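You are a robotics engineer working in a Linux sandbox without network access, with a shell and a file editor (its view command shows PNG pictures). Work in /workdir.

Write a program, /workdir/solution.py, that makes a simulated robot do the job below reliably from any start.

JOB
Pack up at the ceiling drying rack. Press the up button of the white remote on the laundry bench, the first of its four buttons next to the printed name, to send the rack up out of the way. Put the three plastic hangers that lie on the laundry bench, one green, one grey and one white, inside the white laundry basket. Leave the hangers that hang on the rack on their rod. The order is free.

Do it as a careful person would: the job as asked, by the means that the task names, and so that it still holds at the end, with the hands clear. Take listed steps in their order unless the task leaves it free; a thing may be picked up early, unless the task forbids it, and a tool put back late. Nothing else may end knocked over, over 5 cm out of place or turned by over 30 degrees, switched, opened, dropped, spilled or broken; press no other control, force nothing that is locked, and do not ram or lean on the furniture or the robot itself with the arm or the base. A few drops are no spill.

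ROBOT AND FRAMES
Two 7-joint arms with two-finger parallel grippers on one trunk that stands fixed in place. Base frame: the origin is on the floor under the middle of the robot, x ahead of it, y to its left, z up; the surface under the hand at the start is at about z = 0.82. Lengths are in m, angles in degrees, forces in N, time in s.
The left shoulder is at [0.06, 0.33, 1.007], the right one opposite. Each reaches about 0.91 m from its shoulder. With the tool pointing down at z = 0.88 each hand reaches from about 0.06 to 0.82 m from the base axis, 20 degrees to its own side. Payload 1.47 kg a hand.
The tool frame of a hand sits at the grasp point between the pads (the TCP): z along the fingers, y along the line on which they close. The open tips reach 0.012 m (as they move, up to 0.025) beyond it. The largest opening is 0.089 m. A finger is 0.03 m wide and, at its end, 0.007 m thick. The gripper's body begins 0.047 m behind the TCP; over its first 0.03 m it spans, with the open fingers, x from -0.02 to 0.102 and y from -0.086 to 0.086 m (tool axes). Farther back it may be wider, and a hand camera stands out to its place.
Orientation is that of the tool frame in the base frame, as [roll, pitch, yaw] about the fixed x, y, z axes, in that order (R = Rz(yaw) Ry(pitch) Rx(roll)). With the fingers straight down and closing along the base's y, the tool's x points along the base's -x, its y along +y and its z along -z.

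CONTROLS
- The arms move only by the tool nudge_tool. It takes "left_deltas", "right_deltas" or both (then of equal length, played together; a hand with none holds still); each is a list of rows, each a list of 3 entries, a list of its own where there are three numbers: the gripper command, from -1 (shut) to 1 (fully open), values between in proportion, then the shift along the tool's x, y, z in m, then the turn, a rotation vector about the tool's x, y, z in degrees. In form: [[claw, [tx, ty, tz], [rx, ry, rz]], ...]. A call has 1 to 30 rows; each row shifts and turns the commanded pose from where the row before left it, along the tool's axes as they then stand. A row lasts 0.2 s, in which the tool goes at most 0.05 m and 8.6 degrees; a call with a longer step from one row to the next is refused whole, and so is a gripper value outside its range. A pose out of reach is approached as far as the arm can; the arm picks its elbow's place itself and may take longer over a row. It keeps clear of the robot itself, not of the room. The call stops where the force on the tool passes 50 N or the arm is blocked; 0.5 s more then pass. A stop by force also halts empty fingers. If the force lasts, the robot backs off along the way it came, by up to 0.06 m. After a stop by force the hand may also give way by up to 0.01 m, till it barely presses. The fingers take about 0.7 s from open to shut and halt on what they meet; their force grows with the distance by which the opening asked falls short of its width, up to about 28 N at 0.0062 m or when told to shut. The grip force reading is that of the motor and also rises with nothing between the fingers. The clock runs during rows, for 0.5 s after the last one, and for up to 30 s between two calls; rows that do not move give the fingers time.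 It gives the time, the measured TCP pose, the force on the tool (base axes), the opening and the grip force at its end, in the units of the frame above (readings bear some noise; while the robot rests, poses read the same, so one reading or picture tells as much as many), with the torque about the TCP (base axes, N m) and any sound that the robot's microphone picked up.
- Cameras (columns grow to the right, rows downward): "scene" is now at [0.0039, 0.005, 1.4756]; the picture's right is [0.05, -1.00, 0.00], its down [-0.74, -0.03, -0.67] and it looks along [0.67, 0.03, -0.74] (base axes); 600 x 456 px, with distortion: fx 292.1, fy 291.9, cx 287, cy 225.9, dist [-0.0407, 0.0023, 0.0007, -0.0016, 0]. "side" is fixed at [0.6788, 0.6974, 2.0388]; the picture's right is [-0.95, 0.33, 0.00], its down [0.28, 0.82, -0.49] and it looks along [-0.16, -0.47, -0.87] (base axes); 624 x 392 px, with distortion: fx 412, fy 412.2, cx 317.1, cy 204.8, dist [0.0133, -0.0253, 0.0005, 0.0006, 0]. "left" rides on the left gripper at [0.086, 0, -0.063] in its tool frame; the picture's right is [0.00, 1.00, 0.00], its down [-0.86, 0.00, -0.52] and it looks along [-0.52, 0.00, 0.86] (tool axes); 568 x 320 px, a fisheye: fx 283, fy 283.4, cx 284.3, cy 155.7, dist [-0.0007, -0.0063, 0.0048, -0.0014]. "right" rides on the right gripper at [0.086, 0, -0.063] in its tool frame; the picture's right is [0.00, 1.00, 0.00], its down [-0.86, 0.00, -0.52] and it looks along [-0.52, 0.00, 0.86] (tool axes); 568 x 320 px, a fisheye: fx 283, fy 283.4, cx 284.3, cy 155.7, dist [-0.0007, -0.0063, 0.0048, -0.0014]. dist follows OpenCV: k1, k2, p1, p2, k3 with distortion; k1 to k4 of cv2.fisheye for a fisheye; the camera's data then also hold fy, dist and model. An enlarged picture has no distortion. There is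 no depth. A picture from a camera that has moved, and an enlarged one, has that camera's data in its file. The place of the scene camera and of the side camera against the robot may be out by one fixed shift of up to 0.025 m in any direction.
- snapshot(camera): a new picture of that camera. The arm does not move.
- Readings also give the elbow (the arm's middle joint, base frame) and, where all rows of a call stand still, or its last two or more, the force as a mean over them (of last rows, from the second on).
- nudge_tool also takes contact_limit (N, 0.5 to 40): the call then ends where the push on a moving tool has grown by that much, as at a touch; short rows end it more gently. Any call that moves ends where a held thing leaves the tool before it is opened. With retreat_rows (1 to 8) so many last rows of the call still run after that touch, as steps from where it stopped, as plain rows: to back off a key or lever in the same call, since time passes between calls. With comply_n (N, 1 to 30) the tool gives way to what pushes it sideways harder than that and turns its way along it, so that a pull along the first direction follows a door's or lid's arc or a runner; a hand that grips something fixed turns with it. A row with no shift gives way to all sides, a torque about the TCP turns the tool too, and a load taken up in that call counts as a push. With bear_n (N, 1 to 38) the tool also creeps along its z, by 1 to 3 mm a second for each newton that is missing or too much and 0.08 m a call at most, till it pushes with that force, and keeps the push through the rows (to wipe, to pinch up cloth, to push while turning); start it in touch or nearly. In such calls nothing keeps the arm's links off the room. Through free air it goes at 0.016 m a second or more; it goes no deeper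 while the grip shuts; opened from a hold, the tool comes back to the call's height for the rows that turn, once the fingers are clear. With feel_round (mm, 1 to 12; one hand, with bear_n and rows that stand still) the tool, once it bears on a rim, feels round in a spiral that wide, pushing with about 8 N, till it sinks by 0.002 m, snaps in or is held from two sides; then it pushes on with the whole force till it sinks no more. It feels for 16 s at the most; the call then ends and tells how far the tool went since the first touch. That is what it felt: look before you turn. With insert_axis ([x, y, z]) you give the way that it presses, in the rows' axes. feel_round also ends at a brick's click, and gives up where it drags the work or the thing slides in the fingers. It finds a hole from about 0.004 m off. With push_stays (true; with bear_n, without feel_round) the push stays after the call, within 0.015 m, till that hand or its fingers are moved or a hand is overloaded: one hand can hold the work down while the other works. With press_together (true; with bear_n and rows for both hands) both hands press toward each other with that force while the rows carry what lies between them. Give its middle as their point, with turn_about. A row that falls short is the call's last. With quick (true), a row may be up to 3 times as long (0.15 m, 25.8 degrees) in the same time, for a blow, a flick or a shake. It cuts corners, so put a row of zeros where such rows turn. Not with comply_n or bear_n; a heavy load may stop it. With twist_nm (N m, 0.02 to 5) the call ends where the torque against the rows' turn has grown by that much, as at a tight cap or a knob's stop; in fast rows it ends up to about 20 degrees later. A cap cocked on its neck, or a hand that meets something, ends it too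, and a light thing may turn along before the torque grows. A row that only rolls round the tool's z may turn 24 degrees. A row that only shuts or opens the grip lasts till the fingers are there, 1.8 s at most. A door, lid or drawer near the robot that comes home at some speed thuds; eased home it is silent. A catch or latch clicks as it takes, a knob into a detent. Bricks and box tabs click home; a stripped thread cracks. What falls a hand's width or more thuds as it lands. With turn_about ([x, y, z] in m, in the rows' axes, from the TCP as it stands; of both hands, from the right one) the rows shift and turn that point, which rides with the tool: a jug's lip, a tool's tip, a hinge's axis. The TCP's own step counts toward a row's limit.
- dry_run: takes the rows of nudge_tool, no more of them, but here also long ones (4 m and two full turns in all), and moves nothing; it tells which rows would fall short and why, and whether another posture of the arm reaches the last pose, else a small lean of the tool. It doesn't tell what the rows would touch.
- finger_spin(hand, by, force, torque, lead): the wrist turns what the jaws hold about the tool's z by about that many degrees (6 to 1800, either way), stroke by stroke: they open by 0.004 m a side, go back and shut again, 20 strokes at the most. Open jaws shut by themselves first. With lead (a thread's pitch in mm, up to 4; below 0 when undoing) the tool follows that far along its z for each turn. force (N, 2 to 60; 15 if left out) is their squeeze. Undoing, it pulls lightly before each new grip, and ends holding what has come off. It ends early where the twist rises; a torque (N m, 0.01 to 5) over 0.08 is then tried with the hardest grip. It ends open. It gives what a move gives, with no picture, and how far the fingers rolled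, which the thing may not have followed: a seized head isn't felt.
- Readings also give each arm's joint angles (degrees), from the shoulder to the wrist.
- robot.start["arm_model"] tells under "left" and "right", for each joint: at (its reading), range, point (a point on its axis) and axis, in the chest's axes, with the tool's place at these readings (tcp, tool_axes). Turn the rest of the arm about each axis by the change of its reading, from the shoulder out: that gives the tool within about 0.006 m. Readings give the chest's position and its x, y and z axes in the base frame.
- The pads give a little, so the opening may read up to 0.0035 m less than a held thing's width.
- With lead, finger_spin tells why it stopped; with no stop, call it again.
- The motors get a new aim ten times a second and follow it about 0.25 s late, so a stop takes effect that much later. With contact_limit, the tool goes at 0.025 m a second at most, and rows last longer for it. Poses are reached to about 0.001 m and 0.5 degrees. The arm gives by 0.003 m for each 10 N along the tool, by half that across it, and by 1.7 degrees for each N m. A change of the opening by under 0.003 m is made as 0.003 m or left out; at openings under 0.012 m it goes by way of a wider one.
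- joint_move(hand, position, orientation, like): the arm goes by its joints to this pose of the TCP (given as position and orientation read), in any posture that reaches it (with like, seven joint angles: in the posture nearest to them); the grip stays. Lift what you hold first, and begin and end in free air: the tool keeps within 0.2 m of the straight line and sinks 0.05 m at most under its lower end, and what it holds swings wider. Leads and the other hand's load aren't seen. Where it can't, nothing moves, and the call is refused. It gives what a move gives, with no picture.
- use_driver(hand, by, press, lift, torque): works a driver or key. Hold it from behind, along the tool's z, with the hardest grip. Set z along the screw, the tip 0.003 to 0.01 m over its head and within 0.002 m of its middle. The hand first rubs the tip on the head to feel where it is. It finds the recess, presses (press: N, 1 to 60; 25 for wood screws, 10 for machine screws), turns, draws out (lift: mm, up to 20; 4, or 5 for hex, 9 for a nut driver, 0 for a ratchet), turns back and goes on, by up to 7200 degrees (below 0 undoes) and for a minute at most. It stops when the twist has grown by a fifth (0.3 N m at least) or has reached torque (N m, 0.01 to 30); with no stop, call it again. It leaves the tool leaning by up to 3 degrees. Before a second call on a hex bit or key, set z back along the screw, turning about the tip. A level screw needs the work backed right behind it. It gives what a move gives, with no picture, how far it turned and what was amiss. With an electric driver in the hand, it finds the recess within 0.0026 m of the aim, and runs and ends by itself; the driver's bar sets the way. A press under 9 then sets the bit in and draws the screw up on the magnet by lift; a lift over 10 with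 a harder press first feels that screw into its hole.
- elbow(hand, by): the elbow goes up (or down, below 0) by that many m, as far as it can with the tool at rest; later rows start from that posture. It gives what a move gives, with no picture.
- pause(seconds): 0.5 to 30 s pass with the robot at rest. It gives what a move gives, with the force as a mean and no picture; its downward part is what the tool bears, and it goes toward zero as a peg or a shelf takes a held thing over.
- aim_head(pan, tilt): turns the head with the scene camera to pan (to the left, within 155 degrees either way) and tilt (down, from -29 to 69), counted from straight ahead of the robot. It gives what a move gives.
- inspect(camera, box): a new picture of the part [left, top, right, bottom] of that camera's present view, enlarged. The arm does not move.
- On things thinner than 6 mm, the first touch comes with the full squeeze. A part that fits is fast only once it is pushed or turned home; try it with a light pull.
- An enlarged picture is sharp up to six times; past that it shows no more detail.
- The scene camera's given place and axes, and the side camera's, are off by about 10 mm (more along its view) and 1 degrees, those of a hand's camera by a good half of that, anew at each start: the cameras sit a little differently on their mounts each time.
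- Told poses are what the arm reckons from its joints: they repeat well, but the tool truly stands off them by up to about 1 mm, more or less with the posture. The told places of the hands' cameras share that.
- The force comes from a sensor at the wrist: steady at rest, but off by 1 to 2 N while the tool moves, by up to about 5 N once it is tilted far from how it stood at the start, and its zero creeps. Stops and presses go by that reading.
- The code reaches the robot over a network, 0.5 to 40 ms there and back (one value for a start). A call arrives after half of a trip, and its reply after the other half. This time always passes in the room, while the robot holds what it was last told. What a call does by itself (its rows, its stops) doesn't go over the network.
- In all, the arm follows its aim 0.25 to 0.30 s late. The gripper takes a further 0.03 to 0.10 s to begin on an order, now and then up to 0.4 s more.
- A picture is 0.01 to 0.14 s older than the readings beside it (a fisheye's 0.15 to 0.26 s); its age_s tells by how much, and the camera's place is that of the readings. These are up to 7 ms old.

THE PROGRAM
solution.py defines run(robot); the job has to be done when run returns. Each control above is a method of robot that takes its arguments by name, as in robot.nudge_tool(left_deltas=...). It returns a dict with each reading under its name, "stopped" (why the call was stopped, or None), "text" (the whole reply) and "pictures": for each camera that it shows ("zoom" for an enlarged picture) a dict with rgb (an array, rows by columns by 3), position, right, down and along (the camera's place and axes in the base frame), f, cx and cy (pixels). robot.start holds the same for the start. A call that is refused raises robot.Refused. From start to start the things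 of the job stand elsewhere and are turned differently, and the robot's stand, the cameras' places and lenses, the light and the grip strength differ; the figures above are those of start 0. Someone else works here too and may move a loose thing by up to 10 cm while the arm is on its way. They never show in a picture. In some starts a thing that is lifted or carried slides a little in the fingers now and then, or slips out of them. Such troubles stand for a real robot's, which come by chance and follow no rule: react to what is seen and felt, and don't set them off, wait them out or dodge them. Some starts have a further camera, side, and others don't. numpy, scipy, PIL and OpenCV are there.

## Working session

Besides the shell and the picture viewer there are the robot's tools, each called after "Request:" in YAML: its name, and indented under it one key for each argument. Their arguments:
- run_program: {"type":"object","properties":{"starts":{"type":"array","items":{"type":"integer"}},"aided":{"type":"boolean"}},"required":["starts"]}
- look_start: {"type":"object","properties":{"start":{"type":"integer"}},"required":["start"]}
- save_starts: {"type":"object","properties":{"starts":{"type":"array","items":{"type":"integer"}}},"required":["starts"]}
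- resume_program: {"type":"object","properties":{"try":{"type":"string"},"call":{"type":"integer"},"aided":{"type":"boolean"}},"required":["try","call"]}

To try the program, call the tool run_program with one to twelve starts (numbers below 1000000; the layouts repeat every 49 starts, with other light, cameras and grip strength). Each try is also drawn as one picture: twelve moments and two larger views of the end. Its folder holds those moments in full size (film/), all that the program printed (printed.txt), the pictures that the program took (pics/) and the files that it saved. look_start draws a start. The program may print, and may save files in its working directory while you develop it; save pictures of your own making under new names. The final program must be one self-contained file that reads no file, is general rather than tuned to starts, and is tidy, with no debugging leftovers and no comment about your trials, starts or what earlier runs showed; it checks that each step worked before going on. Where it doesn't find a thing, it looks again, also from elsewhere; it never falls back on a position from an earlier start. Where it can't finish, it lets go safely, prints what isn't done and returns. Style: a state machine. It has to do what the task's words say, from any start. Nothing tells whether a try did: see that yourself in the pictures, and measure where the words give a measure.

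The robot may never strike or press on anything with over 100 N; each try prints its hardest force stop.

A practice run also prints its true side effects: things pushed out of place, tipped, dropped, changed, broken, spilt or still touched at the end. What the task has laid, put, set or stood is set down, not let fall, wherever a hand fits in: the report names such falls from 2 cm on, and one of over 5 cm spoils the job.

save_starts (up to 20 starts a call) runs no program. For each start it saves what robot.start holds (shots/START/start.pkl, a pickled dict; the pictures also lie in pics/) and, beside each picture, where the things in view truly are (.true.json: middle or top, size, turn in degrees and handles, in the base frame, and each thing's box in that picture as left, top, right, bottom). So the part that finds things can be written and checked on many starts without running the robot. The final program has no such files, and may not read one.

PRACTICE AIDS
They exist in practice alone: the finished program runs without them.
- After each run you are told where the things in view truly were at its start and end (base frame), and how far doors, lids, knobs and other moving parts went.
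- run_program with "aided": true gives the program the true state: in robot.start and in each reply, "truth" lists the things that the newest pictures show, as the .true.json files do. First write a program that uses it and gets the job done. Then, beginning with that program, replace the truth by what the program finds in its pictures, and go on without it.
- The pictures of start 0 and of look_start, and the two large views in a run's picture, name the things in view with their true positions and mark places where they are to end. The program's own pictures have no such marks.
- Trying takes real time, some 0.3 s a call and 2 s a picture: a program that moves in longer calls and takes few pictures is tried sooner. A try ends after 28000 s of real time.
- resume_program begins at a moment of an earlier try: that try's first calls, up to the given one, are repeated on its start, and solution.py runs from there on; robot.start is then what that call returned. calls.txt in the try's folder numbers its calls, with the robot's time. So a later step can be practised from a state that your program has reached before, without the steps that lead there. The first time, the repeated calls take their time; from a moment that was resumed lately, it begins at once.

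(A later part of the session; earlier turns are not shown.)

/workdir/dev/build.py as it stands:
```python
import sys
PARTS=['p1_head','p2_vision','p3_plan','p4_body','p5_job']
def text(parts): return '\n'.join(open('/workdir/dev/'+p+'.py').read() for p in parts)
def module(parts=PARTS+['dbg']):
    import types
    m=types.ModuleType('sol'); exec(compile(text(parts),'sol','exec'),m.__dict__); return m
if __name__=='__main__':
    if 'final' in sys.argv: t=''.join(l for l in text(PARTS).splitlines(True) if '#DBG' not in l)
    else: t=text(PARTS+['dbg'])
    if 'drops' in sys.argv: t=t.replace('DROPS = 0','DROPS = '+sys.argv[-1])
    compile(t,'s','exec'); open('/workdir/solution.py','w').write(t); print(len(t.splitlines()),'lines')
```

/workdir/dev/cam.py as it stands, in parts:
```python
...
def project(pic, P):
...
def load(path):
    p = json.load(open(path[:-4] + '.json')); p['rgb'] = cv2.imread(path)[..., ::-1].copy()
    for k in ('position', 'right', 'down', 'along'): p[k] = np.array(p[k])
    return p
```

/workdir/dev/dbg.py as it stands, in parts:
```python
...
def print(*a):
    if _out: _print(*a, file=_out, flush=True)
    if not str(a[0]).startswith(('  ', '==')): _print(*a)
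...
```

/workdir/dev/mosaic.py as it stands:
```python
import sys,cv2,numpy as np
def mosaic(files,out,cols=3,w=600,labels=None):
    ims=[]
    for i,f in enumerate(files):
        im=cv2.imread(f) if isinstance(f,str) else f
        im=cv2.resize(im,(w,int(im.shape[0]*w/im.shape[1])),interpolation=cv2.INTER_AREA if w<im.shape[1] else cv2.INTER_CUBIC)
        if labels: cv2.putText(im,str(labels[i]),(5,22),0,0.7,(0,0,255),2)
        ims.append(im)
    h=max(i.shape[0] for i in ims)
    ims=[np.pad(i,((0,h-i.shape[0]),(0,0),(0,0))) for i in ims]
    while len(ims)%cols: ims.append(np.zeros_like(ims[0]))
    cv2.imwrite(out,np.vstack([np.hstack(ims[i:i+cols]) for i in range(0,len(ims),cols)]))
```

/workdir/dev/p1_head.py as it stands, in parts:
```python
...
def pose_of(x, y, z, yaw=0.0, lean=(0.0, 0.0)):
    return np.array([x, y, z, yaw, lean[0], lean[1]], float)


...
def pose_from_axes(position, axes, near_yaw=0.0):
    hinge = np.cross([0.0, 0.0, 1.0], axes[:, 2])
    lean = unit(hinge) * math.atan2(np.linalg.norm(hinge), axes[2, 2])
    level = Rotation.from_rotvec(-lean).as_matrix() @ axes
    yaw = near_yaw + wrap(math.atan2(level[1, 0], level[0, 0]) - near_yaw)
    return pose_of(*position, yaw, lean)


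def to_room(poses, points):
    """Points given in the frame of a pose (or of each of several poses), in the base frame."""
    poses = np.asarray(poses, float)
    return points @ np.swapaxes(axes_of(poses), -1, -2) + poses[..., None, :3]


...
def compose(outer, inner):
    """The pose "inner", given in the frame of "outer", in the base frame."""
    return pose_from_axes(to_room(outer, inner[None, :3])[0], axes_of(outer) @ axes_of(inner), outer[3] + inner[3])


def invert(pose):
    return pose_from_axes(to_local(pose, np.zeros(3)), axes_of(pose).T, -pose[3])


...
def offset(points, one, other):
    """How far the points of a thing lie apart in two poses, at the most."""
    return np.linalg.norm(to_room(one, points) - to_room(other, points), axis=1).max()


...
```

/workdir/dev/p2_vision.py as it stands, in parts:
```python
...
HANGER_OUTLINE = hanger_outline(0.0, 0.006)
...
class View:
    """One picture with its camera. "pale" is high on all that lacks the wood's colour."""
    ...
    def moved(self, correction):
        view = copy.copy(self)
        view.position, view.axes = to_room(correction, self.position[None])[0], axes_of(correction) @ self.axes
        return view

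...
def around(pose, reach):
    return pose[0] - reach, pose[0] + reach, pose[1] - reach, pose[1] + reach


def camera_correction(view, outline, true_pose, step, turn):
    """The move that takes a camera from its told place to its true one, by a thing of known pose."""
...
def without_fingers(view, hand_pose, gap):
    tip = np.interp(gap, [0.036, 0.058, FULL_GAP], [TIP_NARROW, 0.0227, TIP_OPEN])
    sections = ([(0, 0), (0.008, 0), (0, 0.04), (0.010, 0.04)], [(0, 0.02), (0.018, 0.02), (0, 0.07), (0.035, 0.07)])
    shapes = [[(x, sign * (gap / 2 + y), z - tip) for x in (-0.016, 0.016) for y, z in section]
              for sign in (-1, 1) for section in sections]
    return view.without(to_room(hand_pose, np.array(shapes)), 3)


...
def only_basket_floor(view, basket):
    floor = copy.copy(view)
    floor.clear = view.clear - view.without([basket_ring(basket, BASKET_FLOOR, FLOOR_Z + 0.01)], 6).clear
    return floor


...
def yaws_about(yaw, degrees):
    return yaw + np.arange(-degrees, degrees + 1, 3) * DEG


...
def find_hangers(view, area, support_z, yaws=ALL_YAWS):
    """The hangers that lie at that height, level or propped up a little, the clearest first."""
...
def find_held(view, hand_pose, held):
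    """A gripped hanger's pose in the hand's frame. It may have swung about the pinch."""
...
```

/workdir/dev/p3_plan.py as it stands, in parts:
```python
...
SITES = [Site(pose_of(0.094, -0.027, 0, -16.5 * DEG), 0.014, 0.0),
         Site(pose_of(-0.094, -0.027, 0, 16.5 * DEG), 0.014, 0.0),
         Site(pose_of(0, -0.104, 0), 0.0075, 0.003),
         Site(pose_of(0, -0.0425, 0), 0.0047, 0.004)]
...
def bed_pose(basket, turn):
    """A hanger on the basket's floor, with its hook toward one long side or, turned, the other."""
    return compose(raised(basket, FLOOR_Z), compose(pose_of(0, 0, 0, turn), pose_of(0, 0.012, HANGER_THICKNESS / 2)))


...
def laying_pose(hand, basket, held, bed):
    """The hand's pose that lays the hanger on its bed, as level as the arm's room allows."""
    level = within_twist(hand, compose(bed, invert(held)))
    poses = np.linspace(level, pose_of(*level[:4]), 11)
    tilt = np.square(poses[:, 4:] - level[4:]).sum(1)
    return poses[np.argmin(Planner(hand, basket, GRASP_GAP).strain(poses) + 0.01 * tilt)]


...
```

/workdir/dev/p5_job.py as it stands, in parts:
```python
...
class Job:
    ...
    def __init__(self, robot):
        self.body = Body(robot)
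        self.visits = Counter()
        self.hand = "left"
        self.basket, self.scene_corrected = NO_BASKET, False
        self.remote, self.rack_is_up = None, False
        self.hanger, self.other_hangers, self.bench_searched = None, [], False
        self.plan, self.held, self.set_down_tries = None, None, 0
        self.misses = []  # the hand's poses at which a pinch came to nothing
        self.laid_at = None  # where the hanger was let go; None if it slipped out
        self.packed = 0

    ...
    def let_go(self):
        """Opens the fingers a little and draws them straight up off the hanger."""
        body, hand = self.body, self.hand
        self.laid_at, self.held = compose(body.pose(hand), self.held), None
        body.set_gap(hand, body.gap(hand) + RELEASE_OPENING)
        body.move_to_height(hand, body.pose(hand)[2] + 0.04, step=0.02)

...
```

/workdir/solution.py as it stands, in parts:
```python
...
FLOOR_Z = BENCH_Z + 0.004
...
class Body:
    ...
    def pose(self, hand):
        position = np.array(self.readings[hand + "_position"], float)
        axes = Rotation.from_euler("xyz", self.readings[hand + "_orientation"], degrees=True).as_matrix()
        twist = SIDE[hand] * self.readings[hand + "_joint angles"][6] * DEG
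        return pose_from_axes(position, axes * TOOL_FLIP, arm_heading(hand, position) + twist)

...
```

Request:
run_program:
  starts: [115,116,117,120,121,122,123,124,126,127,128,129]

```text
start 115: the program ran to its end; ended at 215 s after 118 calls; force stops 0; side effects: none; picture: runs/025_start115/film.png
truly, at the start (base frame, m): rack up button middle [0.738, 0.272, 0.836], slid to -0.0 (shut 0.0, open 0.002); plastic hanger middle [0.428, -0.438, 0.823], turned -96.0 degrees; laundry basket middle [0.527, 0.008, 0.955], turned -7.0 degrees; plastic hanger middle [0.658, -0.452, 0.823], turned -96.0 degrees; plastic hanger middle [0.545, 0.414, 0.823], turned -96.0 degrees
truly, at the end (base frame, m): rack up button middle [0.738, 0.272, 0.836], slid to -0.0 (shut 0.0, open 0.002); plastic hanger middle [0.53, -0.01, 0.834], turned 176.0 degrees; laundry basket middle [0.527, 0.008, 0.955], turned -7.0 degrees; plastic hanger middle [0.534, -0.008, 0.84], turned 177.0 degrees; plastic hanger middle [0.528, 0.027, 0.827], turned -4.0 degrees; peg jaw middle [0.658, -0.625, 0.825], turned to -0.0 degrees (shut 0.0, open 16.0); clothes peg middle [0.652, -0.63, 0.825], turned -21.0 degrees; rack light button middle [0.663, 0.28, 0.836], slid to -0.0 (shut 0.0, open 0.002)
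truly, parts that move: rack up button slides from 0 (shut) to 2 (open) mm: -0 at the start, -0 to 1.5 on the way, -0 at the end; rack light button slides from 0 (shut) to 2 (open) mm: -0 at the start, -0 to -0 on the way, -0 at the end; peg jaw turns from 0 (shut) to 16 (open) degrees: -0 at the start, -0 to -0 on the way, -0 at the end; rack stop button slides from 0 (shut) to 2 (open) mm: -0 at the start, -0 to -0 on the way, -0 at the end; rack down button slides from 0 (shut) to 2 (open) mm: -0 at the start, -0 to -0 on the way, -0 at the end; fan swing button slides from 0 (shut) to 2 (open) mm: -0 at the start, -0 to -0 on the way, -0 at the end; fan speed button slides from 0 (shut) to 2 (open) mm: -0 at the start, -0 to -0 on the way, -0 at the end; fan remote power button slides from 0 (shut) to 2 (open) mm: -0 at the start, -0 to -0 on the way, -0 at the end
The rack is up and the hangers lie in the basket.

start 116: the program ran to its end; ended at 209 s after 118 calls; force stops 0; side effects: none; picture: runs/025_start116/film.png
truly, at the start (base frame, m): plastic hanger middle [0.475, -0.424, 0.823], turned -89.0 degrees; laundry basket middle [0.632, 0.028, 0.955], turned 179.0 degrees; plastic hanger middle [0.705, -0.41, 0.823], turned -89.0 degrees; plastic hanger middle [0.49, 0.437, 0.823], turned -89.0 degrees
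truly, at the end (base frame, m): rack up button middle [0.699, 0.318, 0.836], slid to -0.0 (shut 0.0, open 0.002); plastic hanger middle [0.639, 0.014, 0.834], turned 179.0 degrees; laundry basket middle [0.632, 0.028, 0.955], turned 179.0 degrees; plastic hanger middle [0.637, 0.014, 0.84], turned 179.0 degrees; plastic hanger middle [0.635, 0.045, 0.827], turned 0.0 degrees; rack light button middle [0.624, 0.317, 0.836], slid to -0.0 (shut 0.0, open 0.002); rack down button middle [0.649, 0.317, 0.836], slid to -0.0 (shut 0.0, open 0.002); rack stop button middle [0.674, 0.318, 0.836], slid to -0.0 (shut 0.0, open 0.002); drying rack remote middle [0.665, 0.309, 0.827], turned -89.0 degrees
truly, parts that move: rack up button slides from 0 (shut) to 2 (open) mm: -0 at the start, -0 to 1.5 on the way, -0 at the end; rack stop button slides from 0 (shut) to 2 (open) mm: -0 at the start, -0 to -0 on the way, -0 at the end; rack down button slides from 0 (shut) to 2 (open) mm: -0 at the start, -0 to -0 on the way, -0 at the end; rack light button slides from 0 (shut) to 2 (open) mm: -0 at the start, -0 to -0 on the way, -0 at the end; fan swing button slides from 0 (shut) to 2 (open) mm: -0 at the start, -0 to -0 on the way, -0 at the end; fan speed button slides from 0 (shut) to 2 (open) mm: -0 at the start, -0 to -0 on the way, -0 at the end; fan remote power button slides from 0 (shut) to 2 (open) mm: -0 at the start, -0 to -0 on the way, -0 at the end; peg jaw turns from 0 (shut) to 16 (open) degrees: -0 at the start, -0 to -0 on the way, -0 at the end
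The rack is up and the hangers lie in the basket.

start 117: the program ran to its end; ended at 207 s after 118 calls; force stops 0; side effects: none; picture: runs/025_start117/film.png
truly, at the start (base frame, m): plastic hanger middle [0.49, -0.439, 0.823], turned -92.0 degrees; laundry basket middle [0.553, -0.023, 0.955], turned -2.0 degrees; plastic hanger middle [0.72, -0.438, 0.823], turned -92.0 degrees; plastic hanger middle [0.554, 0.419, 0.823], turned -92.0 degrees
truly, at the end (base frame, m): rack up button middle [0.755, 0.289, 0.836], slid to -0.0 (shut 0.0, open 0.002); plastic hanger middle [0.559, -0.039, 0.834], turned 177.0 degrees; laundry basket middle [0.553, -0.023, 0.955], turned -2.0 degrees; plastic hanger middle [0.559, -0.039, 0.84], turned 177.0 degrees; plastic hanger middle [0.559, -0.013, 0.827], turned -3.0 degrees; rack light button middle [0.681, 0.292, 0.836], slid to -0.0 (shut 0.0, open 0.002)
truly, parts that move: rack up button slides from 0 (shut) to 2 (open) mm: -0 at the start, -0 to 1.2 on the way, -0 at the end; rack stop button slides from 0 (shut) to 2 (open) mm: -0 at the start, -0 to -0 on the way, -0 at the end; rack down button slides from 0 (shut) to 2 (open) mm: -0 at the start, -0 to -0 on the way, -0 at the end; rack light button slides from 0 (shut) to 2 (open) mm: -0 at the start, -0 to -0 on the way, -0 at the end; fan swing button slides from 0 (shut) to 2 (open) mm: -0 at the start, -0 to -0 on the way, -0 at the end; fan speed button slides from 0 (shut) to 2 (open) mm: -0 at the start, -0 to -0 on the way, -0 at the end; fan remote power button slides from 0 (shut) to 2 (open) mm: -0 at the start, -0 to -0 on the way, -0 at the end; peg jaw turns from 0 (shut) to 16 (open) degrees: -0 at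 the start, -0 to -0 on the way, -0 at the end
The rack is up and the hangers lie in the basket.

start 120: the program ran to its end; ended at 206 s after 118 calls; force stops 0; side effects: none; picture: runs/025_start120/film.png
truly, at the start (base frame, m): plastic hanger middle [0.49, -0.494, 0.823], turned -93.0 degrees; laundry basket middle [0.741, -0.074, 0.955], turned 177.0 degrees; plastic hanger middle [0.72, -0.496, 0.823], turned -93.0 degrees; plastic hanger middle [0.564, 0.363, 0.823], turned -93.0 degrees
truly, at the end (base frame, m): rack up button middle [0.763, 0.231, 0.836], slid to -0.0 (shut 0.0, open 0.002); plastic hanger middle [0.737, -0.086, 0.833], turned 177.0 degrees; laundry basket middle [0.737, -0.071, 0.955], turned 176.0 degrees; plastic hanger middle [0.741, -0.086, 0.839], turned 176.0 degrees; plastic hanger middle [0.753, -0.095, 0.827], turned 179.0 degrees
truly, parts that move: rack up button slides from 0 (shut) to 2 (open) mm: -0 at the start, -0 to 1.5 on the way, -0 at the end; rack stop button slides from 0 (shut) to 2 (open) mm: -0 at the start, -0 to -0 on the way, -0 at the end; rack down button slides from 0 (shut) to 2 (open) mm: -0 at the start, -0 to -0 on the way, -0 at the end; rack light button slides from 0 (shut) to 2 (open) mm: -0 at the start, -0 to -0 on the way, -0 at the end; fan swing button slides from 0 (shut) to 2 (open) mm: -0 at the start, -0 to -0 on the way, -0 at the end; fan speed button slides from 0 (shut) to 2 (open) mm: -0 at the start, -0 to -0 on the way, -0 at the end; fan remote power button slides from 0 (shut) to 2 (open) mm: -0 at the start, -0 to -0 on the way, -0 at the end; peg jaw turns from 0 (shut) to 16 (open) degrees: -0 at the start, -0 to -0 on the way,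 -0 at the end
The rack is up and the hangers lie in the basket.

start 121: the program ran to its end; ended at 89 s after 43 calls; force stops 0; side effects: none; picture: runs/025_start121/film.png
truly, at the start (base frame, m): rack up button middle [0.705, 0.208, 0.836], slid to -0.0 (shut 0.0, open 0.002); plastic hanger middle [0.401, -0.505, 0.823], turned -95.0 degrees; laundry basket middle [0.368, -0.01, 0.958], turned 156.0 degrees; plastic hanger middle [0.631, -0.516, 0.823], turned -95.0 degrees; plastic hanger middle [0.514, 0.355, 0.823], turned -94.0 degrees
truly, at the end (base frame, m): rack up button middle [0.705, 0.208, 0.836], slid to -0.0 (shut 0.0, open 0.002); plastic hanger middle [0.401, -0.505, 0.823], turned -95.0 degrees; laundry basket middle [0.368, -0.01, 0.958], turned 156.0 degrees; plastic hanger middle [0.631, -0.516, 0.823], turned -95.0 degrees; plastic hanger middle [0.514, 0.355, 0.823], turned -94.0 degrees; peg jaw middle [0.633, -0.69, 0.825], turned to -0.0 degrees (shut 0.0, open 16.0); clothes peg middle [0.626, -0.695, 0.825], turned -20.0 degrees
truly, parts that move: rack up button slides from 0 (shut) to 2 (open) mm: -0 at the start, -0 to 0.8 on the way, -0 at the end; rack light button slides from 0 (shut) to 2 (open) mm: -0 at the start, -0 to -0 on the way, -0 at the end; rack down button slides from 0 (shut) to 2 (open) mm: -0 at the start, -0 to -0 on the way, -0 at the end; peg jaw turns from 0 (shut) to 16 (open) degrees: -0 at the start, -0 to -0 on the way, -0 at the end; rack stop button slides from 0 (shut) to 2 (open) mm: -0 at the start, -0 to -0 on the way, -0 at the end; fan swing button slides from 0 (shut) to 2 (open) mm: -0 at the start, -0 to -0 on the way, -0 at the end; fan speed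 button slides from 0 (shut) to 2 (open) mm: -0 at the start, -0 to -0 on the way, -0 at the end; fan remote power button slides from 0 (shut) to 2 (open) mm: -0 at the start, -0 to -0 on the way, -0 at the end
Not done: no upright basket was found, so the hangers still lie on the bench.

start 122: the program ran to its end; ended at 209 s after 118 calls; force stops 0; side effects: none; picture: runs/025_start122/film.png
truly, at the start (base frame, m): rack up button middle [0.765, 0.265, 0.836], slid to -0.0 (shut 0.0, open 0.002); plastic hanger middle [0.475, -0.453, 0.823], turned -94.0 degrees; laundry basket middle [0.569, -0.029, 0.955], turned -4.0 degrees; plastic hanger middle [0.705, -0.46, 0.823], turned -94.0 degrees; plastic hanger middle [0.568, 0.402, 0.823], turned -94.0 degrees
truly, at the end (base frame, m): rack up button middle [0.765, 0.265, 0.836], slid to -0.0 (shut 0.0, open 0.002); plastic hanger middle [0.566, -0.045, 0.834], turned 175.0 degrees; laundry basket middle [0.569, -0.029, 0.955], turned -4.0 degrees; plastic hanger middle [0.573, -0.048, 0.84], turned 175.0 degrees; plastic hanger middle [0.566, -0.013, 0.827], turned -3.0 degrees
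truly, parts that move: rack up button slides from 0 (shut) to 2 (open) mm: -0 at the start, -0 to 1.5 on the way, -0 at the end; rack stop button slides from 0 (shut) to 2 (open) mm: -0 at the start, -0 to -0 on the way, -0 at the end; rack down button slides from 0 (shut) to 2 (open) mm: -0 at the start, -0 to -0 on the way, -0 at the end; rack light button slides from 0 (shut) to 2 (open) mm: -0 at the start, -0 to -0 on the way, -0 at the end; fan swing button slides from 0 (shut) to 2 (open) mm: -0 at the start, -0 to -0 on the way, -0 at the end; fan speed button slides from 0 (shut) to 2 (open) mm: -0 at the start, -0 to -0 on the way, -0 at the end; fan remote power button slides from 0 (shut) to 2 (open) mm: -0 at the start, -0 to -0 on the way, -0 at the end; peg jaw turns from 0 (shut) to 16 (open) degrees: -0 at the start, -0 to -0 on the way, -0 at the end
The rack is up and the hangers lie in the basket.

start 123: the program ran to its end; ended at 209 s after 118 calls; force stops 0; side effects: none; picture: runs/025_start123/film.png
truly, at the start (base frame, m): plastic hanger middle [0.444, -0.435, 0.823], turned -89.0 degrees; laundry basket middle [0.498, -0.004, 0.955], turned 1.0 degrees; plastic hanger middle [0.674, -0.421, 0.823], turned -89.0 degrees; plastic hanger middle [0.457, 0.425, 0.823], turned -89.0 degrees
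truly, at the end (base frame, m): rack up button middle [0.665, 0.307, 0.836], slid to -0.0 (shut 0.0, open 0.002); plastic hanger middle [0.499, -0.023, 0.834], turned 179.0 degrees; laundry basket middle [0.498, -0.004, 0.955], turned 1.0 degrees; plastic hanger middle [0.506, -0.025, 0.84], turned -177.0 degrees; plastic hanger middle [0.496, 0.005, 0.827], turned -1.0 degrees; rack light button middle [0.59, 0.306, 0.836], slid to -0.0 (shut 0.0, open 0.002); rack down button middle [0.615, 0.306, 0.836], slid to -0.0 (shut 0.0, open 0.002); rack stop button middle [0.64, 0.307, 0.836], slid to -0.0 (shut 0.0, open 0.002); drying rack remote middle [0.631, 0.299, 0.827], turned -89.0 degrees; peg jaw middle [0.695, -0.593, 0.825], turned to -0.0 degrees (shut 0.0, open 16.0); clothes peg middle [0.689, -0.599, 0.825], turned -14.0 degrees
truly, parts that move: peg jaw turns from 0 (shut) to 16 (open) degrees: -0 at the start, -0 to -0 on the way, -0 at the end; rack up button slides from 0 (shut) to 2 (open) mm: -0 at the start, -0 to 0.9 on the way, -0 at the end; rack stop button slides from 0 (shut) to 2 (open) mm: -0 at the start, -0 to -0 on the way, -0 at the end; rack down button slides from 0 (shut) to 2 (open) mm: -0 at the start, -0 to -0 on the way, -0 at the end; rack light button slides from 0 (shut) to 2 (open) mm: -0 at the start, -0 to -0 on the way, -0 at the end; fan swing button slides from 0 (shut) to 2 (open) mm: -0 at the start, -0 to -0 on the way, -0 at the end; fan speed button slides from 0 (shut) to 2 (open) mm: -0 at the start, -0 to -0 on the way, -0 at the end; fan remote power button slides from 0 (shut) to 2 (open) mm: -0 at the start, -0 to -0 on the way, -0 at the end
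The rack is up and the hangers lie in the basket.

start 124: the program ran to its end; ended at 247 s after 135 calls; force stops 0; side effects: none; picture: runs/025_start124/film.png
truly, at the start (base frame, m): plastic hanger middle [0.518, -0.37, 0.823], turned -87.0 degrees; laundry basket middle [0.558, 0.063, 0.955], turned 3.0 degrees; plastic hanger middle [0.748, -0.348, 0.823], turned -87.0 degrees; plastic hanger middle [0.503, 0.49, 0.823], turned -87.0 degrees
truly, at the end (base frame, m): rack up button middle [0.716, 0.38, 0.836], slid to -0.0 (shut 0.0, open 0.002); plastic hanger middle [0.556, 0.031, 0.834], turned 174.0 degrees; laundry basket middle [0.558, 0.063, 0.955], turned 3.0 degrees; plastic hanger middle [0.544, 0.044, 0.84], turned -179.0 degrees; plastic hanger middle [0.569, 0.077, 0.827], turned -2.0 degrees; rack light button middle [0.641, 0.376, 0.836], slid to -0.0 (shut 0.0, open 0.002); rack down button middle [0.666, 0.377, 0.836], slid to -0.0 (shut 0.0, open 0.002); rack stop button middle [0.691, 0.378, 0.836], slid to -0.0 (shut 0.0, open 0.002); drying rack remote middle [0.683, 0.37, 0.827], turned -87.0 degrees
truly, parts that move: rack up button slides from 0 (shut) to 2 (open) mm: -0 at the start, -0 to 1.5 on the way, -0 at the end; rack stop button slides from 0 (shut) to 2 (open) mm: -0 at the start, -0 to -0 on the way, -0 at the end; rack down button slides from 0 (shut) to 2 (open) mm: -0 at the start, -0 to -0 on the way, -0 at the end; rack light button slides from 0 (shut) to 2 (open) mm: -0 at the start, -0 to -0 on the way, -0 at the end; fan swing button slides from 0 (shut) to 2 (open) mm: -0 at the start, -0 to -0 on the way, -0 at the end; fan speed button slides from 0 (shut) to 2 (open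) mm: -0 at the start, -0 to -0 on the way, -0 at the end; fan remote power button slides from 0 (shut) to 2 (open) mm: -0 at the start, -0 to -0 on the way, -0 at the end; peg jaw turns from 0 (shut) to 16 (open) degrees: -0 at the start, -0 to -0 on the way, -0 at the end
Not done: only 2 of 3 hangers were seen to lie in the basket.

start 126: the program ran to its end; ended at 202 s after 118 calls; force stops 0; side effects: none; picture: runs/025_start126/film.png
truly, at the start (base frame, m): rack up button middle [0.695, 0.358, 0.836], slid to -0.0 (shut 0.0, open 0.002); plastic hanger middle [0.528, -0.399, 0.823], turned -85.0 degrees; laundry basket middle [0.551, 0.035, 0.955], turned 5.0 degrees; plastic hanger middle [0.756, -0.368, 0.823], turned -85.0 degrees; plastic hanger middle [0.478, 0.46, 0.823], turned -85.0 degrees
truly, at the end (base frame, m): rack up button middle [0.695, 0.358, 0.836], slid to -0.0 (shut 0.0, open 0.002); plastic hanger middle [0.558, 0.016, 0.833], turned -176.0 degrees; laundry basket middle [0.551, 0.035, 0.955], turned 5.0 degrees; plastic hanger middle [0.552, 0.052, 0.84], turned 7.0 degrees; plastic hanger middle [0.554, 0.047, 0.827], turned 5.0 degrees; rack light button middle [0.62, 0.351, 0.836], slid to -0.0 (shut 0.0, open 0.002); rack down button middle [0.645, 0.353, 0.836], slid to -0.0 (shut 0.0, open 0.002); rack stop button middle [0.67, 0.355, 0.836], slid to -0.0 (shut 0.0, open 0.002); drying rack remote middle [0.661, 0.346, 0.827], turned -85.0 degrees
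truly, parts that move: rack up button slides from 0 (shut) to 2 (open) mm: -0 at the start, -0 to 1.5 on the way, -0 at the end; rack light button slides from 0 (shut) to 2 (open) mm: -0 at the start, -0 to -0 on the way, -0 at the end; rack down button slides from 0 (shut) to 2 (open) mm: -0 at the start, -0 to -0 on the way, -0 at the end; rack stop button slides from 0 (shut) to 2 (open) mm: -0 at the start, -0 to -0 on the way, -0 at the end; fan swing button slides from 0 (shut) to 2 (open) mm: -0 at the start, -0 to -0 on the way, -0 at the end; fan speed button slides from 0 (shut) to 2 (open) mm: -0 at the start, -0 to -0 on the way, -0 at the end; fan remote power button slides from 0 (shut) to 2 (open) mm: -0 at the start, -0 to -0 on the way, -0 at the end; peg jaw turns from 0 (shut) to 16 (open) degrees: -0 at the start, -0 to -0 on the way, -0 at the end
The rack is up and the hangers lie in the basket.

start 127: the program ran to its end; ended at 211 s after 119 calls; force stops 0; side effects: none; picture: runs/025_start127/film.png
truly, at the start (base frame, m): rack up button middle [0.658, 0.333, 0.836], slid to -0.0 (shut 0.0, open 0.002); plastic hanger middle [0.502, -0.426, 0.823], turned -84.0 degrees; laundry basket middle [0.518, 0.009, 0.955], turned 6.0 degrees; plastic hanger middle [0.729, -0.391, 0.823], turned -84.0 degrees; plastic hanger middle [0.44, 0.433, 0.823], turned -84.0 degrees
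truly, at the end (base frame, m): rack up button middle [0.659, 0.334, 0.836], slid to -0.0 (shut 0.0, open 0.002); plastic hanger middle [0.512, -0.006, 0.834], turned -173.0 degrees; laundry basket middle [0.518, 0.009, 0.955], turned 6.0 degrees; plastic hanger middle [0.518, -0.006, 0.84], turned -171.0 degrees; plastic hanger middle [0.515, 0.024, 0.827], turned 8.0 degrees; rack light button middle [0.584, 0.326, 0.836], slid to -0.0 (shut 0.0, open 0.002); rack down button middle [0.609, 0.328, 0.836], slid to -0.0 (shut 0.0, open 0.002); rack stop button middle [0.634, 0.331, 0.836], slid to -0.0 (shut 0.0, open 0.002); drying rack remote middle [0.626, 0.322, 0.827], turned -84.0 degrees
truly, parts that move: rack up button slides from 0 (shut) to 2 (open) mm: -0 at the start, -0 to 1.5 on the way, -0 at the end; rack light button slides from 0 (shut) to 2 (open) mm: -0 at the start, -0 to -0 on the way, -0 at the end; rack down button slides from 0 (shut) to 2 (open) mm: -0 at the start, -0 to -0 on the way, -0 at the end; rack stop button slides from 0 (shut) to 2 (open) mm: -0 at the start, -0 to -0 on the way, -0 at the end; fan swing button slides from 0 (shut) to 2 (open) mm: -0 at the start, -0 to -0 on the way, -0 at the end; fan speed button slides from 0 (shut) to 2 (open) mm: -0 at the start, -0 to -0 on the way, -0 at the end; fan remote power button slides from 0 (shut) to 2 (open) mm: -0 at the start, -0 to -0 on the way, -0 at the end; peg jaw turns from 0 (shut) to 16 (open) degrees: -0 at the start, -0 to -0 on the way, -0 at the end
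The rack is up and the hangers lie in the basket.

start 128: the program ran to its end; ended at 210 s after 118 calls; force stops 0; side effects: none; picture: runs/025_start128/film.png
truly, at the start (base frame, m): plastic hanger middle [0.504, -0.45, 0.823], turned -91.0 degrees; laundry basket middle [0.575, -0.022, 0.955], turned -1.0 degrees; plastic hanger middle [0.734, -0.445, 0.823], turned -91.0 degrees; plastic hanger middle [0.552, 0.409, 0.823], turned -91.0 degrees
truly, at the end (base frame, m): rack up button middle [0.756, 0.283, 0.836], slid to -0.0 (shut 0.0, open 0.002); plastic hanger middle [0.576, -0.031, 0.834], turned 177.0 degrees; laundry basket middle [0.575, -0.022, 0.955], turned -1.0 degrees; plastic hanger middle [0.577, -0.04, 0.84], turned 175.0 degrees; plastic hanger middle [0.558, -0.004, 0.827], turned 1.0 degrees; rack light button middle [0.681, 0.284, 0.836], slid to -0.0 (shut 0.0, open 0.002)
truly, parts that move: rack up button slides from 0 (shut) to 2 (open) mm: -0 at the start, -0 to 1.1 on the way, -0 at the end; rack stop button slides from 0 (shut) to 2 (open) mm: -0 at the start, -0 to -0 on the way, -0 at the end; rack down button slides from 0 (shut) to 2 (open) mm: -0 at the start, -0 to -0 on the way, -0 at the end; rack light button slides from 0 (shut) to 2 (open) mm: -0 at the start, -0 to -0 on the way, -0 at the end; fan swing button slides from 0 (shut) to 2 (open) mm: -0 at the start, -0 to -0 on the way, -0 at the end; fan speed button slides from 0 (shut) to 2 (open) mm: -0 at the start, -0 to -0 on the way, -0 at the end; fan remote power button slides from 0 (shut) to 2 (open) mm: -0 at the start, -0 to -0 on the way, -0 at the end; peg jaw turns from 0 (shut) to 16 (open) degrees: -0 at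 the start, -0 to -0 on the way, -0 at the end
The rack is up and the hangers lie in the basket.

start 129: the program ran to its end; ended at 207 s after 118 calls; force stops 0; side effects: none; picture: runs/025_start129/film.png
truly, at the start (base frame, m): rack up button middle [0.68, 0.317, 0.836], slid to -0.0 (shut 0.0, open 0.002); plastic hanger middle [0.436, -0.419, 0.823], turned -91.0 degrees; laundry basket middle [0.503, 0.01, 0.955], turned -1.0 degrees; plastic hanger middle [0.666, -0.411, 0.823], turned -91.0 degrees; plastic hanger middle [0.474, 0.441, 0.823], turned -91.0 degrees
truly, at the end (base frame, m): rack up button middle [0.678, 0.317, 0.836], slid to -0.0 (shut 0.0, open 0.002); plastic hanger middle [0.496, -0.005, 0.834], turned -179.0 degrees; laundry basket middle [0.503, 0.01, 0.955], turned -1.0 degrees; plastic hanger middle [0.502, -0.004, 0.84], turned 179.0 degrees; plastic hanger middle [0.503, 0.029, 0.827], turned -5.0 degrees; rack light button middle [0.603, 0.317, 0.836], slid to -0.0 (shut 0.0, open 0.002); rack down button middle [0.628, 0.317, 0.836], slid to -0.0 (shut 0.0, open 0.002); rack stop button middle [0.653, 0.317, 0.836], slid to -0.0 (shut 0.0, open 0.002); drying rack remote middle [0.644, 0.309, 0.827], turned -91.0 degrees; peg jaw middle [0.683, -0.584, 0.825], turned to -0.0 degrees (shut 0.0, open 16.0); clothes peg middle [0.676, -0.589, 0.825], turned -16.0 degrees
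truly, parts that move: rack up button slides from 0 (shut) to 2 (open) mm: -0 at the start, -0 to 1.5 on the way, -0 at the end; rack light button slides from 0 (shut) to 2 (open) mm: -0 at the start, -0 to -0 on the way, -0 at the end; rack down button slides from 0 (shut) to 2 (open) mm: -0 at the start, -0 to -0 on the way, -0 at the end; rack stop button slides from 0 (shut) to 2 (open) mm: -0 at the start, -0 to -0 on the way, -0 at the end; peg jaw turns from 0 (shut) to 16 (open) degrees: -0 at the start, -0 to -0 on the way, -0 at the end; fan swing button slides from 0 (shut) to 2 (open) mm: -0 at the start, -0 to -0 on the way, -0 at the end; fan speed button slides from 0 (shut) to 2 (open) mm: -0 at the start, -0 to -0 on the way, -0 at the end; fan remote power button slides from 0 (shut) to 2 (open) mm: -0 at the start, -0 to -0 on the way, -0 at the end
The rack is up and the hangers lie in the basket.
```

```bash
cd /workdir/dev; ls ../runs/025_start124/pics | grep png | tr '\n' ' '; echo; ls ../runs/025_start127/pics | grep png | tr '\n' ' '; python - <<'E'
from mosaic import mosaic
import glob
f=sorted(glob.glob('/workdir/runs/025_start121/film/*.png')); g=sorted(glob.glob('/workdir/runs/025_start124/film/*.png'))
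fs=[f[0],f[-1],g[0],g[-1]]
mosaic(fs,'m1.png',cols=4,w=420,labels=['121 start','121 end','124 start','124 end'])
E
```

```text
000_left.png 000_right.png 000_scene.png 000_side.png 006_left.png 007_right.png 014_scene.png 018_scene.png 019_left.png 023_left.png 025_left.png 033_scene.png 036_scene.png 039_scene.png 042_scene.png 044_scene.png 045_left.png 048_scene.png 049_left.png 055_left.png 059_scene.png 060_left.png 063_scene.png 064_left.png 071_scene.png 072_left.png 074_scene.png 075_left.png 076_right.png 079_scene.png 080_right.png 086_right.png 089_scene.png 090_right.png 092_scene.png 093_right.png 100_scene.png 101_right.png 103_scene.png 104_left.png 105_right.png 107_scene.png 108_right.png 113_right.png 117_scene.png 118_right.png 120_scene.png 121_right.png 129_scene.png 130_right.png 131_scene.png 133_scene.png 134_left.png 135_right.png 136_scene.png 139_scene.png 140_left.png 141_right.png 142_scene.png 145_scene.png 146_left.png 147_right.png 148_scene.png 152_scene.png 154_scene.png 
000_left.png 000_right.png 000_scene.png 000_side.png 004_left.png 005_right.png 012_scene.png 016_scene.png 017_left.png 021_left.png 023_left.png 031_scene.png 034_scene.png 037_scene.png 040_scene.png 042_scene.png 043_left.png 046_scene.png 047_left.png 053_left.png 057_scene.png 058_left.png 061_scene.png 062_left.png 069_scene.png 070_left.png 072_scene.png 073_left.png 074_right.png 077_scene.png 078_right.png 084_right.png 087_scene.png 088_right.png 090_scene.png 091_right.png 098_scene.png 099_right.png 101_scene.png 102_left.png 103_right.png 107_scene.png 108_right.png 113_right.png 117_scene.png 118_right.png 120_scene.png 121_right.png 128_scene.png 129_right.png 131_scene.png 132_left.png 133_right.png 134_scene.png 136_scene.png 138_scene.png 
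```

View /workdir/dev/m1.png

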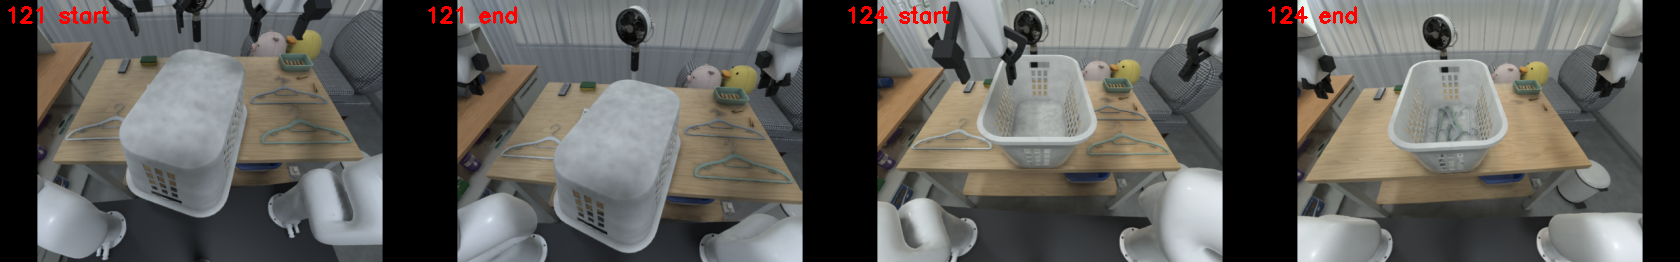

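```bash
cd /workdir/dev; cat > t24.py <<'E'
import build,numpy as np,cv2,sys,math
from cam import load
from mosaic import mosaic
m=build.module()
r='/workdir/runs/025_start124/pics/'
b=m.pose_of(0.558,0.063,m.RIM_Z,3*m.DEG)
def hand_pose(v):
    C=np.array([[0,1,0],[-0.856,0,-0.517],[-0.517,0,0.856]]).T
    R=v.axes@C.T; p=v.position-R@np.array([0.086,0,-0.063])
    return m.pose_from_axes(p,R*m.TOOL_FLIP)
v=m.View(load(r+'007_right.png')); hp=hand_pose(v)
corr,sc=m.camera_correction(v.moved(m.invert(hp)),m.FINGER_OUTLINE,m.pose_of(0,0,0),0.003,0.0); print(corr,sc)
scorr,sc=m.camera_correction(m.View(load(r+'014_scene.png')),m.RIM_OUTLINE,b,0.007,0.015); print(scorr,sc)
ims=[];lab=[]
yaws=np.r_[m.yaws_about(b[3],24),m.yaws_about(b[3]+math.pi,24)]
for f in ['118_right','121_right','130_right','131_scene']:
    p=load(r+f+'.png'); v=m.View(p)
    if 'scene' in f: v=v.moved(scorr)
    else:
        hp=hand_pose(v); v=m.without_fingers(v.moved(m.compose(hp,m.compose(corr,m.invert(hp)))),hp,0.026 if f>'125' else 0.014)
    found=[]
    if f>'125':
        v=m.only_basket_floor(v,b); found=m.find_hangers(v,m.around(b,0.08),m.FLOOR_Z,yaws); print(f,m.T.pop(),[h[:4] for h in found])
    else: print(f,hp)
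    im=cv2.resize(p['rgb'][...,::-1].copy(),None,fx=2,fy=2)
    for h in found:
        u,w=v.project(m.to_room(h,m.HANGER_OUTLINE.points))
        for a,c in zip(u,w): cv2.circle(im,(int(2*a),int(2*c)),1,(0,0,255),-1)
    ims.append(im[:640] if 'scene' in f else im);lab.append(f)
mosaic(ims,'m1.png',cols=2,w=760,labels=lab)
E
python t24.py; sed -n 95,112p ../runs/025_start124/calls.txt | tr '\n' ';'
```

```text
[0.001 0.006 0.001 0.    0.    0.   ] 0.8087247861732272
[ 0.007  0.009 -0.028 -0.009 -0.    -0.003] 0.7718551889694963
118_right [ 0.66  -0.459  1.152  1.334 -0.002 -0.148]
121_right [ 0.461  0.064  1.166 -0.199  0.011 -0.018]
130_right [0.31, 0.25, 0.22, 0.02, 0.02, 0.04] [array([ 0.568,  0.077,  0.827, -0.05 ]), array([0.537, 0.044, 0.827, 3.15 ]), array([0.556, 0.03 , 0.827, 3.018])]
131_scene [0.22, 0.0, 0.0, 0.21, 0.0, 0.0] [array([ 0.573,  0.078,  0.827, -0.04 ]), array([0.558, 0.043, 0.827, 3.17 ])]
95 182.9 s snapshot;96 185.2 s nudge_tool;97 188.0 s nudge_tool;98 188.0 s snapshot;99 188.1 s snapshot;100 194.1 s nudge_tool;101 194.1 s snapshot;102 194.2 s snapshot;103 196.6 s nudge_tool;104 203.1 s nudge_tool;105 205.4 s nudge_tool;106 206.8 s nudge_tool;107 208.1 s nudge_tool;108 210.7 s nudge_tool;109 210.7 s snapshot;110 210.8 s snapshot;111 211.7 s snapshot;112 217.1 s nudge_tool;
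```

View /workdir/dev/m1.png

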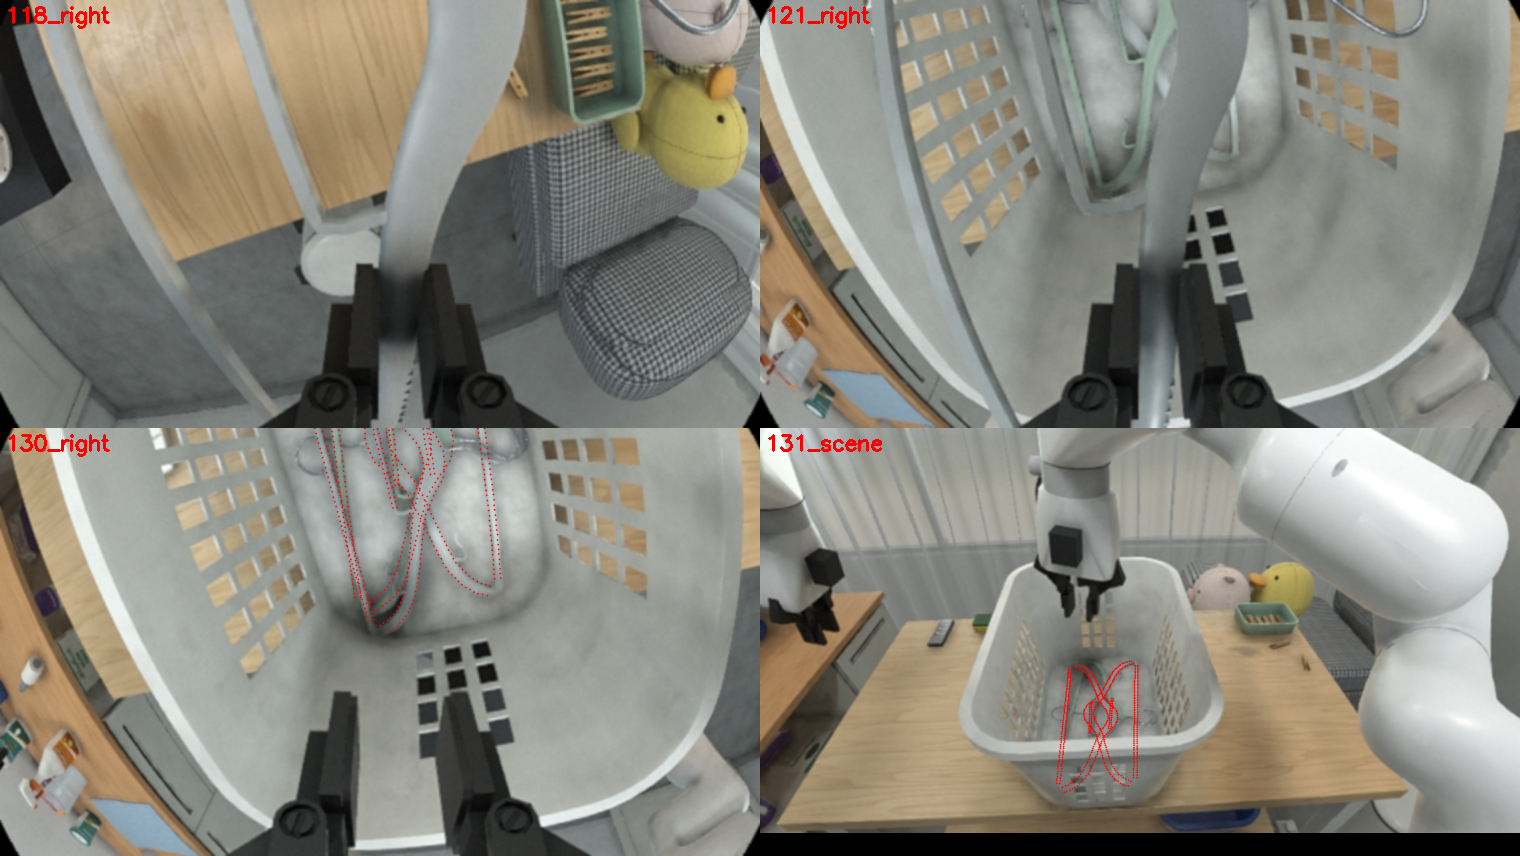

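```bash
cd /workdir/dev; cat > t25.py <<'E'
exec(open('t24.py').read().split('ims=[]')[0])
held=m.compose(m.pose_of(0,0,-m.GRASP_HEIGHT,math.pi),m.invert(m.SITES[0].pose)); print('at the pinch',held)
for f in ['113_right','118_right','121_right']:
    v=m.View(load(r+f+'.png')); hp=hand_pose(v); v=m.without_fingers(v.moved(m.compose(hp,m.compose(corr,m.invert(hp)))),hp,0.014)
    held,sc=m.find_held(v,hp,held); print(f,held,'droop',held[4:]/m.DEG,round(float(sc),2))
bed=m.bed_pose(b,math.pi); end=m.laying_pose('right',b,held,bed); laid=m.compose(end,held)
true=m.pose_of(0.544,0.044,0.827,-179*m.DEG)
print('hand at the end',end,'laid_at',laid,'offset',m.offset(m.HANGER_POINTS,true,laid),'levelled',m.offset(m.HANGER_POINTS,true,m.pose_of(*laid[:2],0.827,laid[3])))
E
python t25.py
```

```text
[0.001 0.006 0.001 0.    0.    0.   ] 0.8087247861732272
[ 0.007  0.009 -0.028 -0.009 -0.    -0.003] 0.7718551889694963
at the pinch [ 0.098  0.001 -0.023  3.43   0.     0.   ]
113_right [ 0.095 -0.003 -0.024  3.406 -0.005  0.033] droop [-0.291  1.916] 0.74
118_right [ 0.093 -0.003 -0.027  3.399 -0.     0.035] droop [-0.01   2.025] 0.66
121_right [ 0.093  0.003 -0.067  3.433 -0.055  0.396] droop [-3.143 22.713] 0.57
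hand at the end [ 0.448  0.072  0.852 -0.239  0.     0.   ] laid_at [0.54  0.053 0.785 3.194 0.041 0.398] offset 0.1154334478828999 levelled 0.017423817738428812
```

```bash
cd /workdir/dev; python - <<'E'
def sub(f,a,b):
    t=open(f).read(); assert t.count(a)==1,(f,a,t.count(a)); open(f,'w').write(t.replace(a,b))
sub('p5_job.py','''        self.laid_at, self.held = compose(body.pose(hand), self.held), None
''','''        x, y, _, yaw = compose(body.pose(hand), self.held)[:4]
        self.laid_at, self.held = pose_of(x, y, FLOOR_Z, yaw), None
''')
sub('p5_job.py','''# where the hanger was let go; None if it slipped out''','''# where the hanger should lie, level, once let go; None if it slipped out''')
E
python build.py final; cd ..; awk 'length>120{print FNR": "length}' solution.py; grep -c "DBG\|TEST\|T\.wrap" solution.py; md5sum solution.py
```

```text
1178 lines
0
67a909a36299f2dd5a3a96d13ce8fe26  solution.py
```

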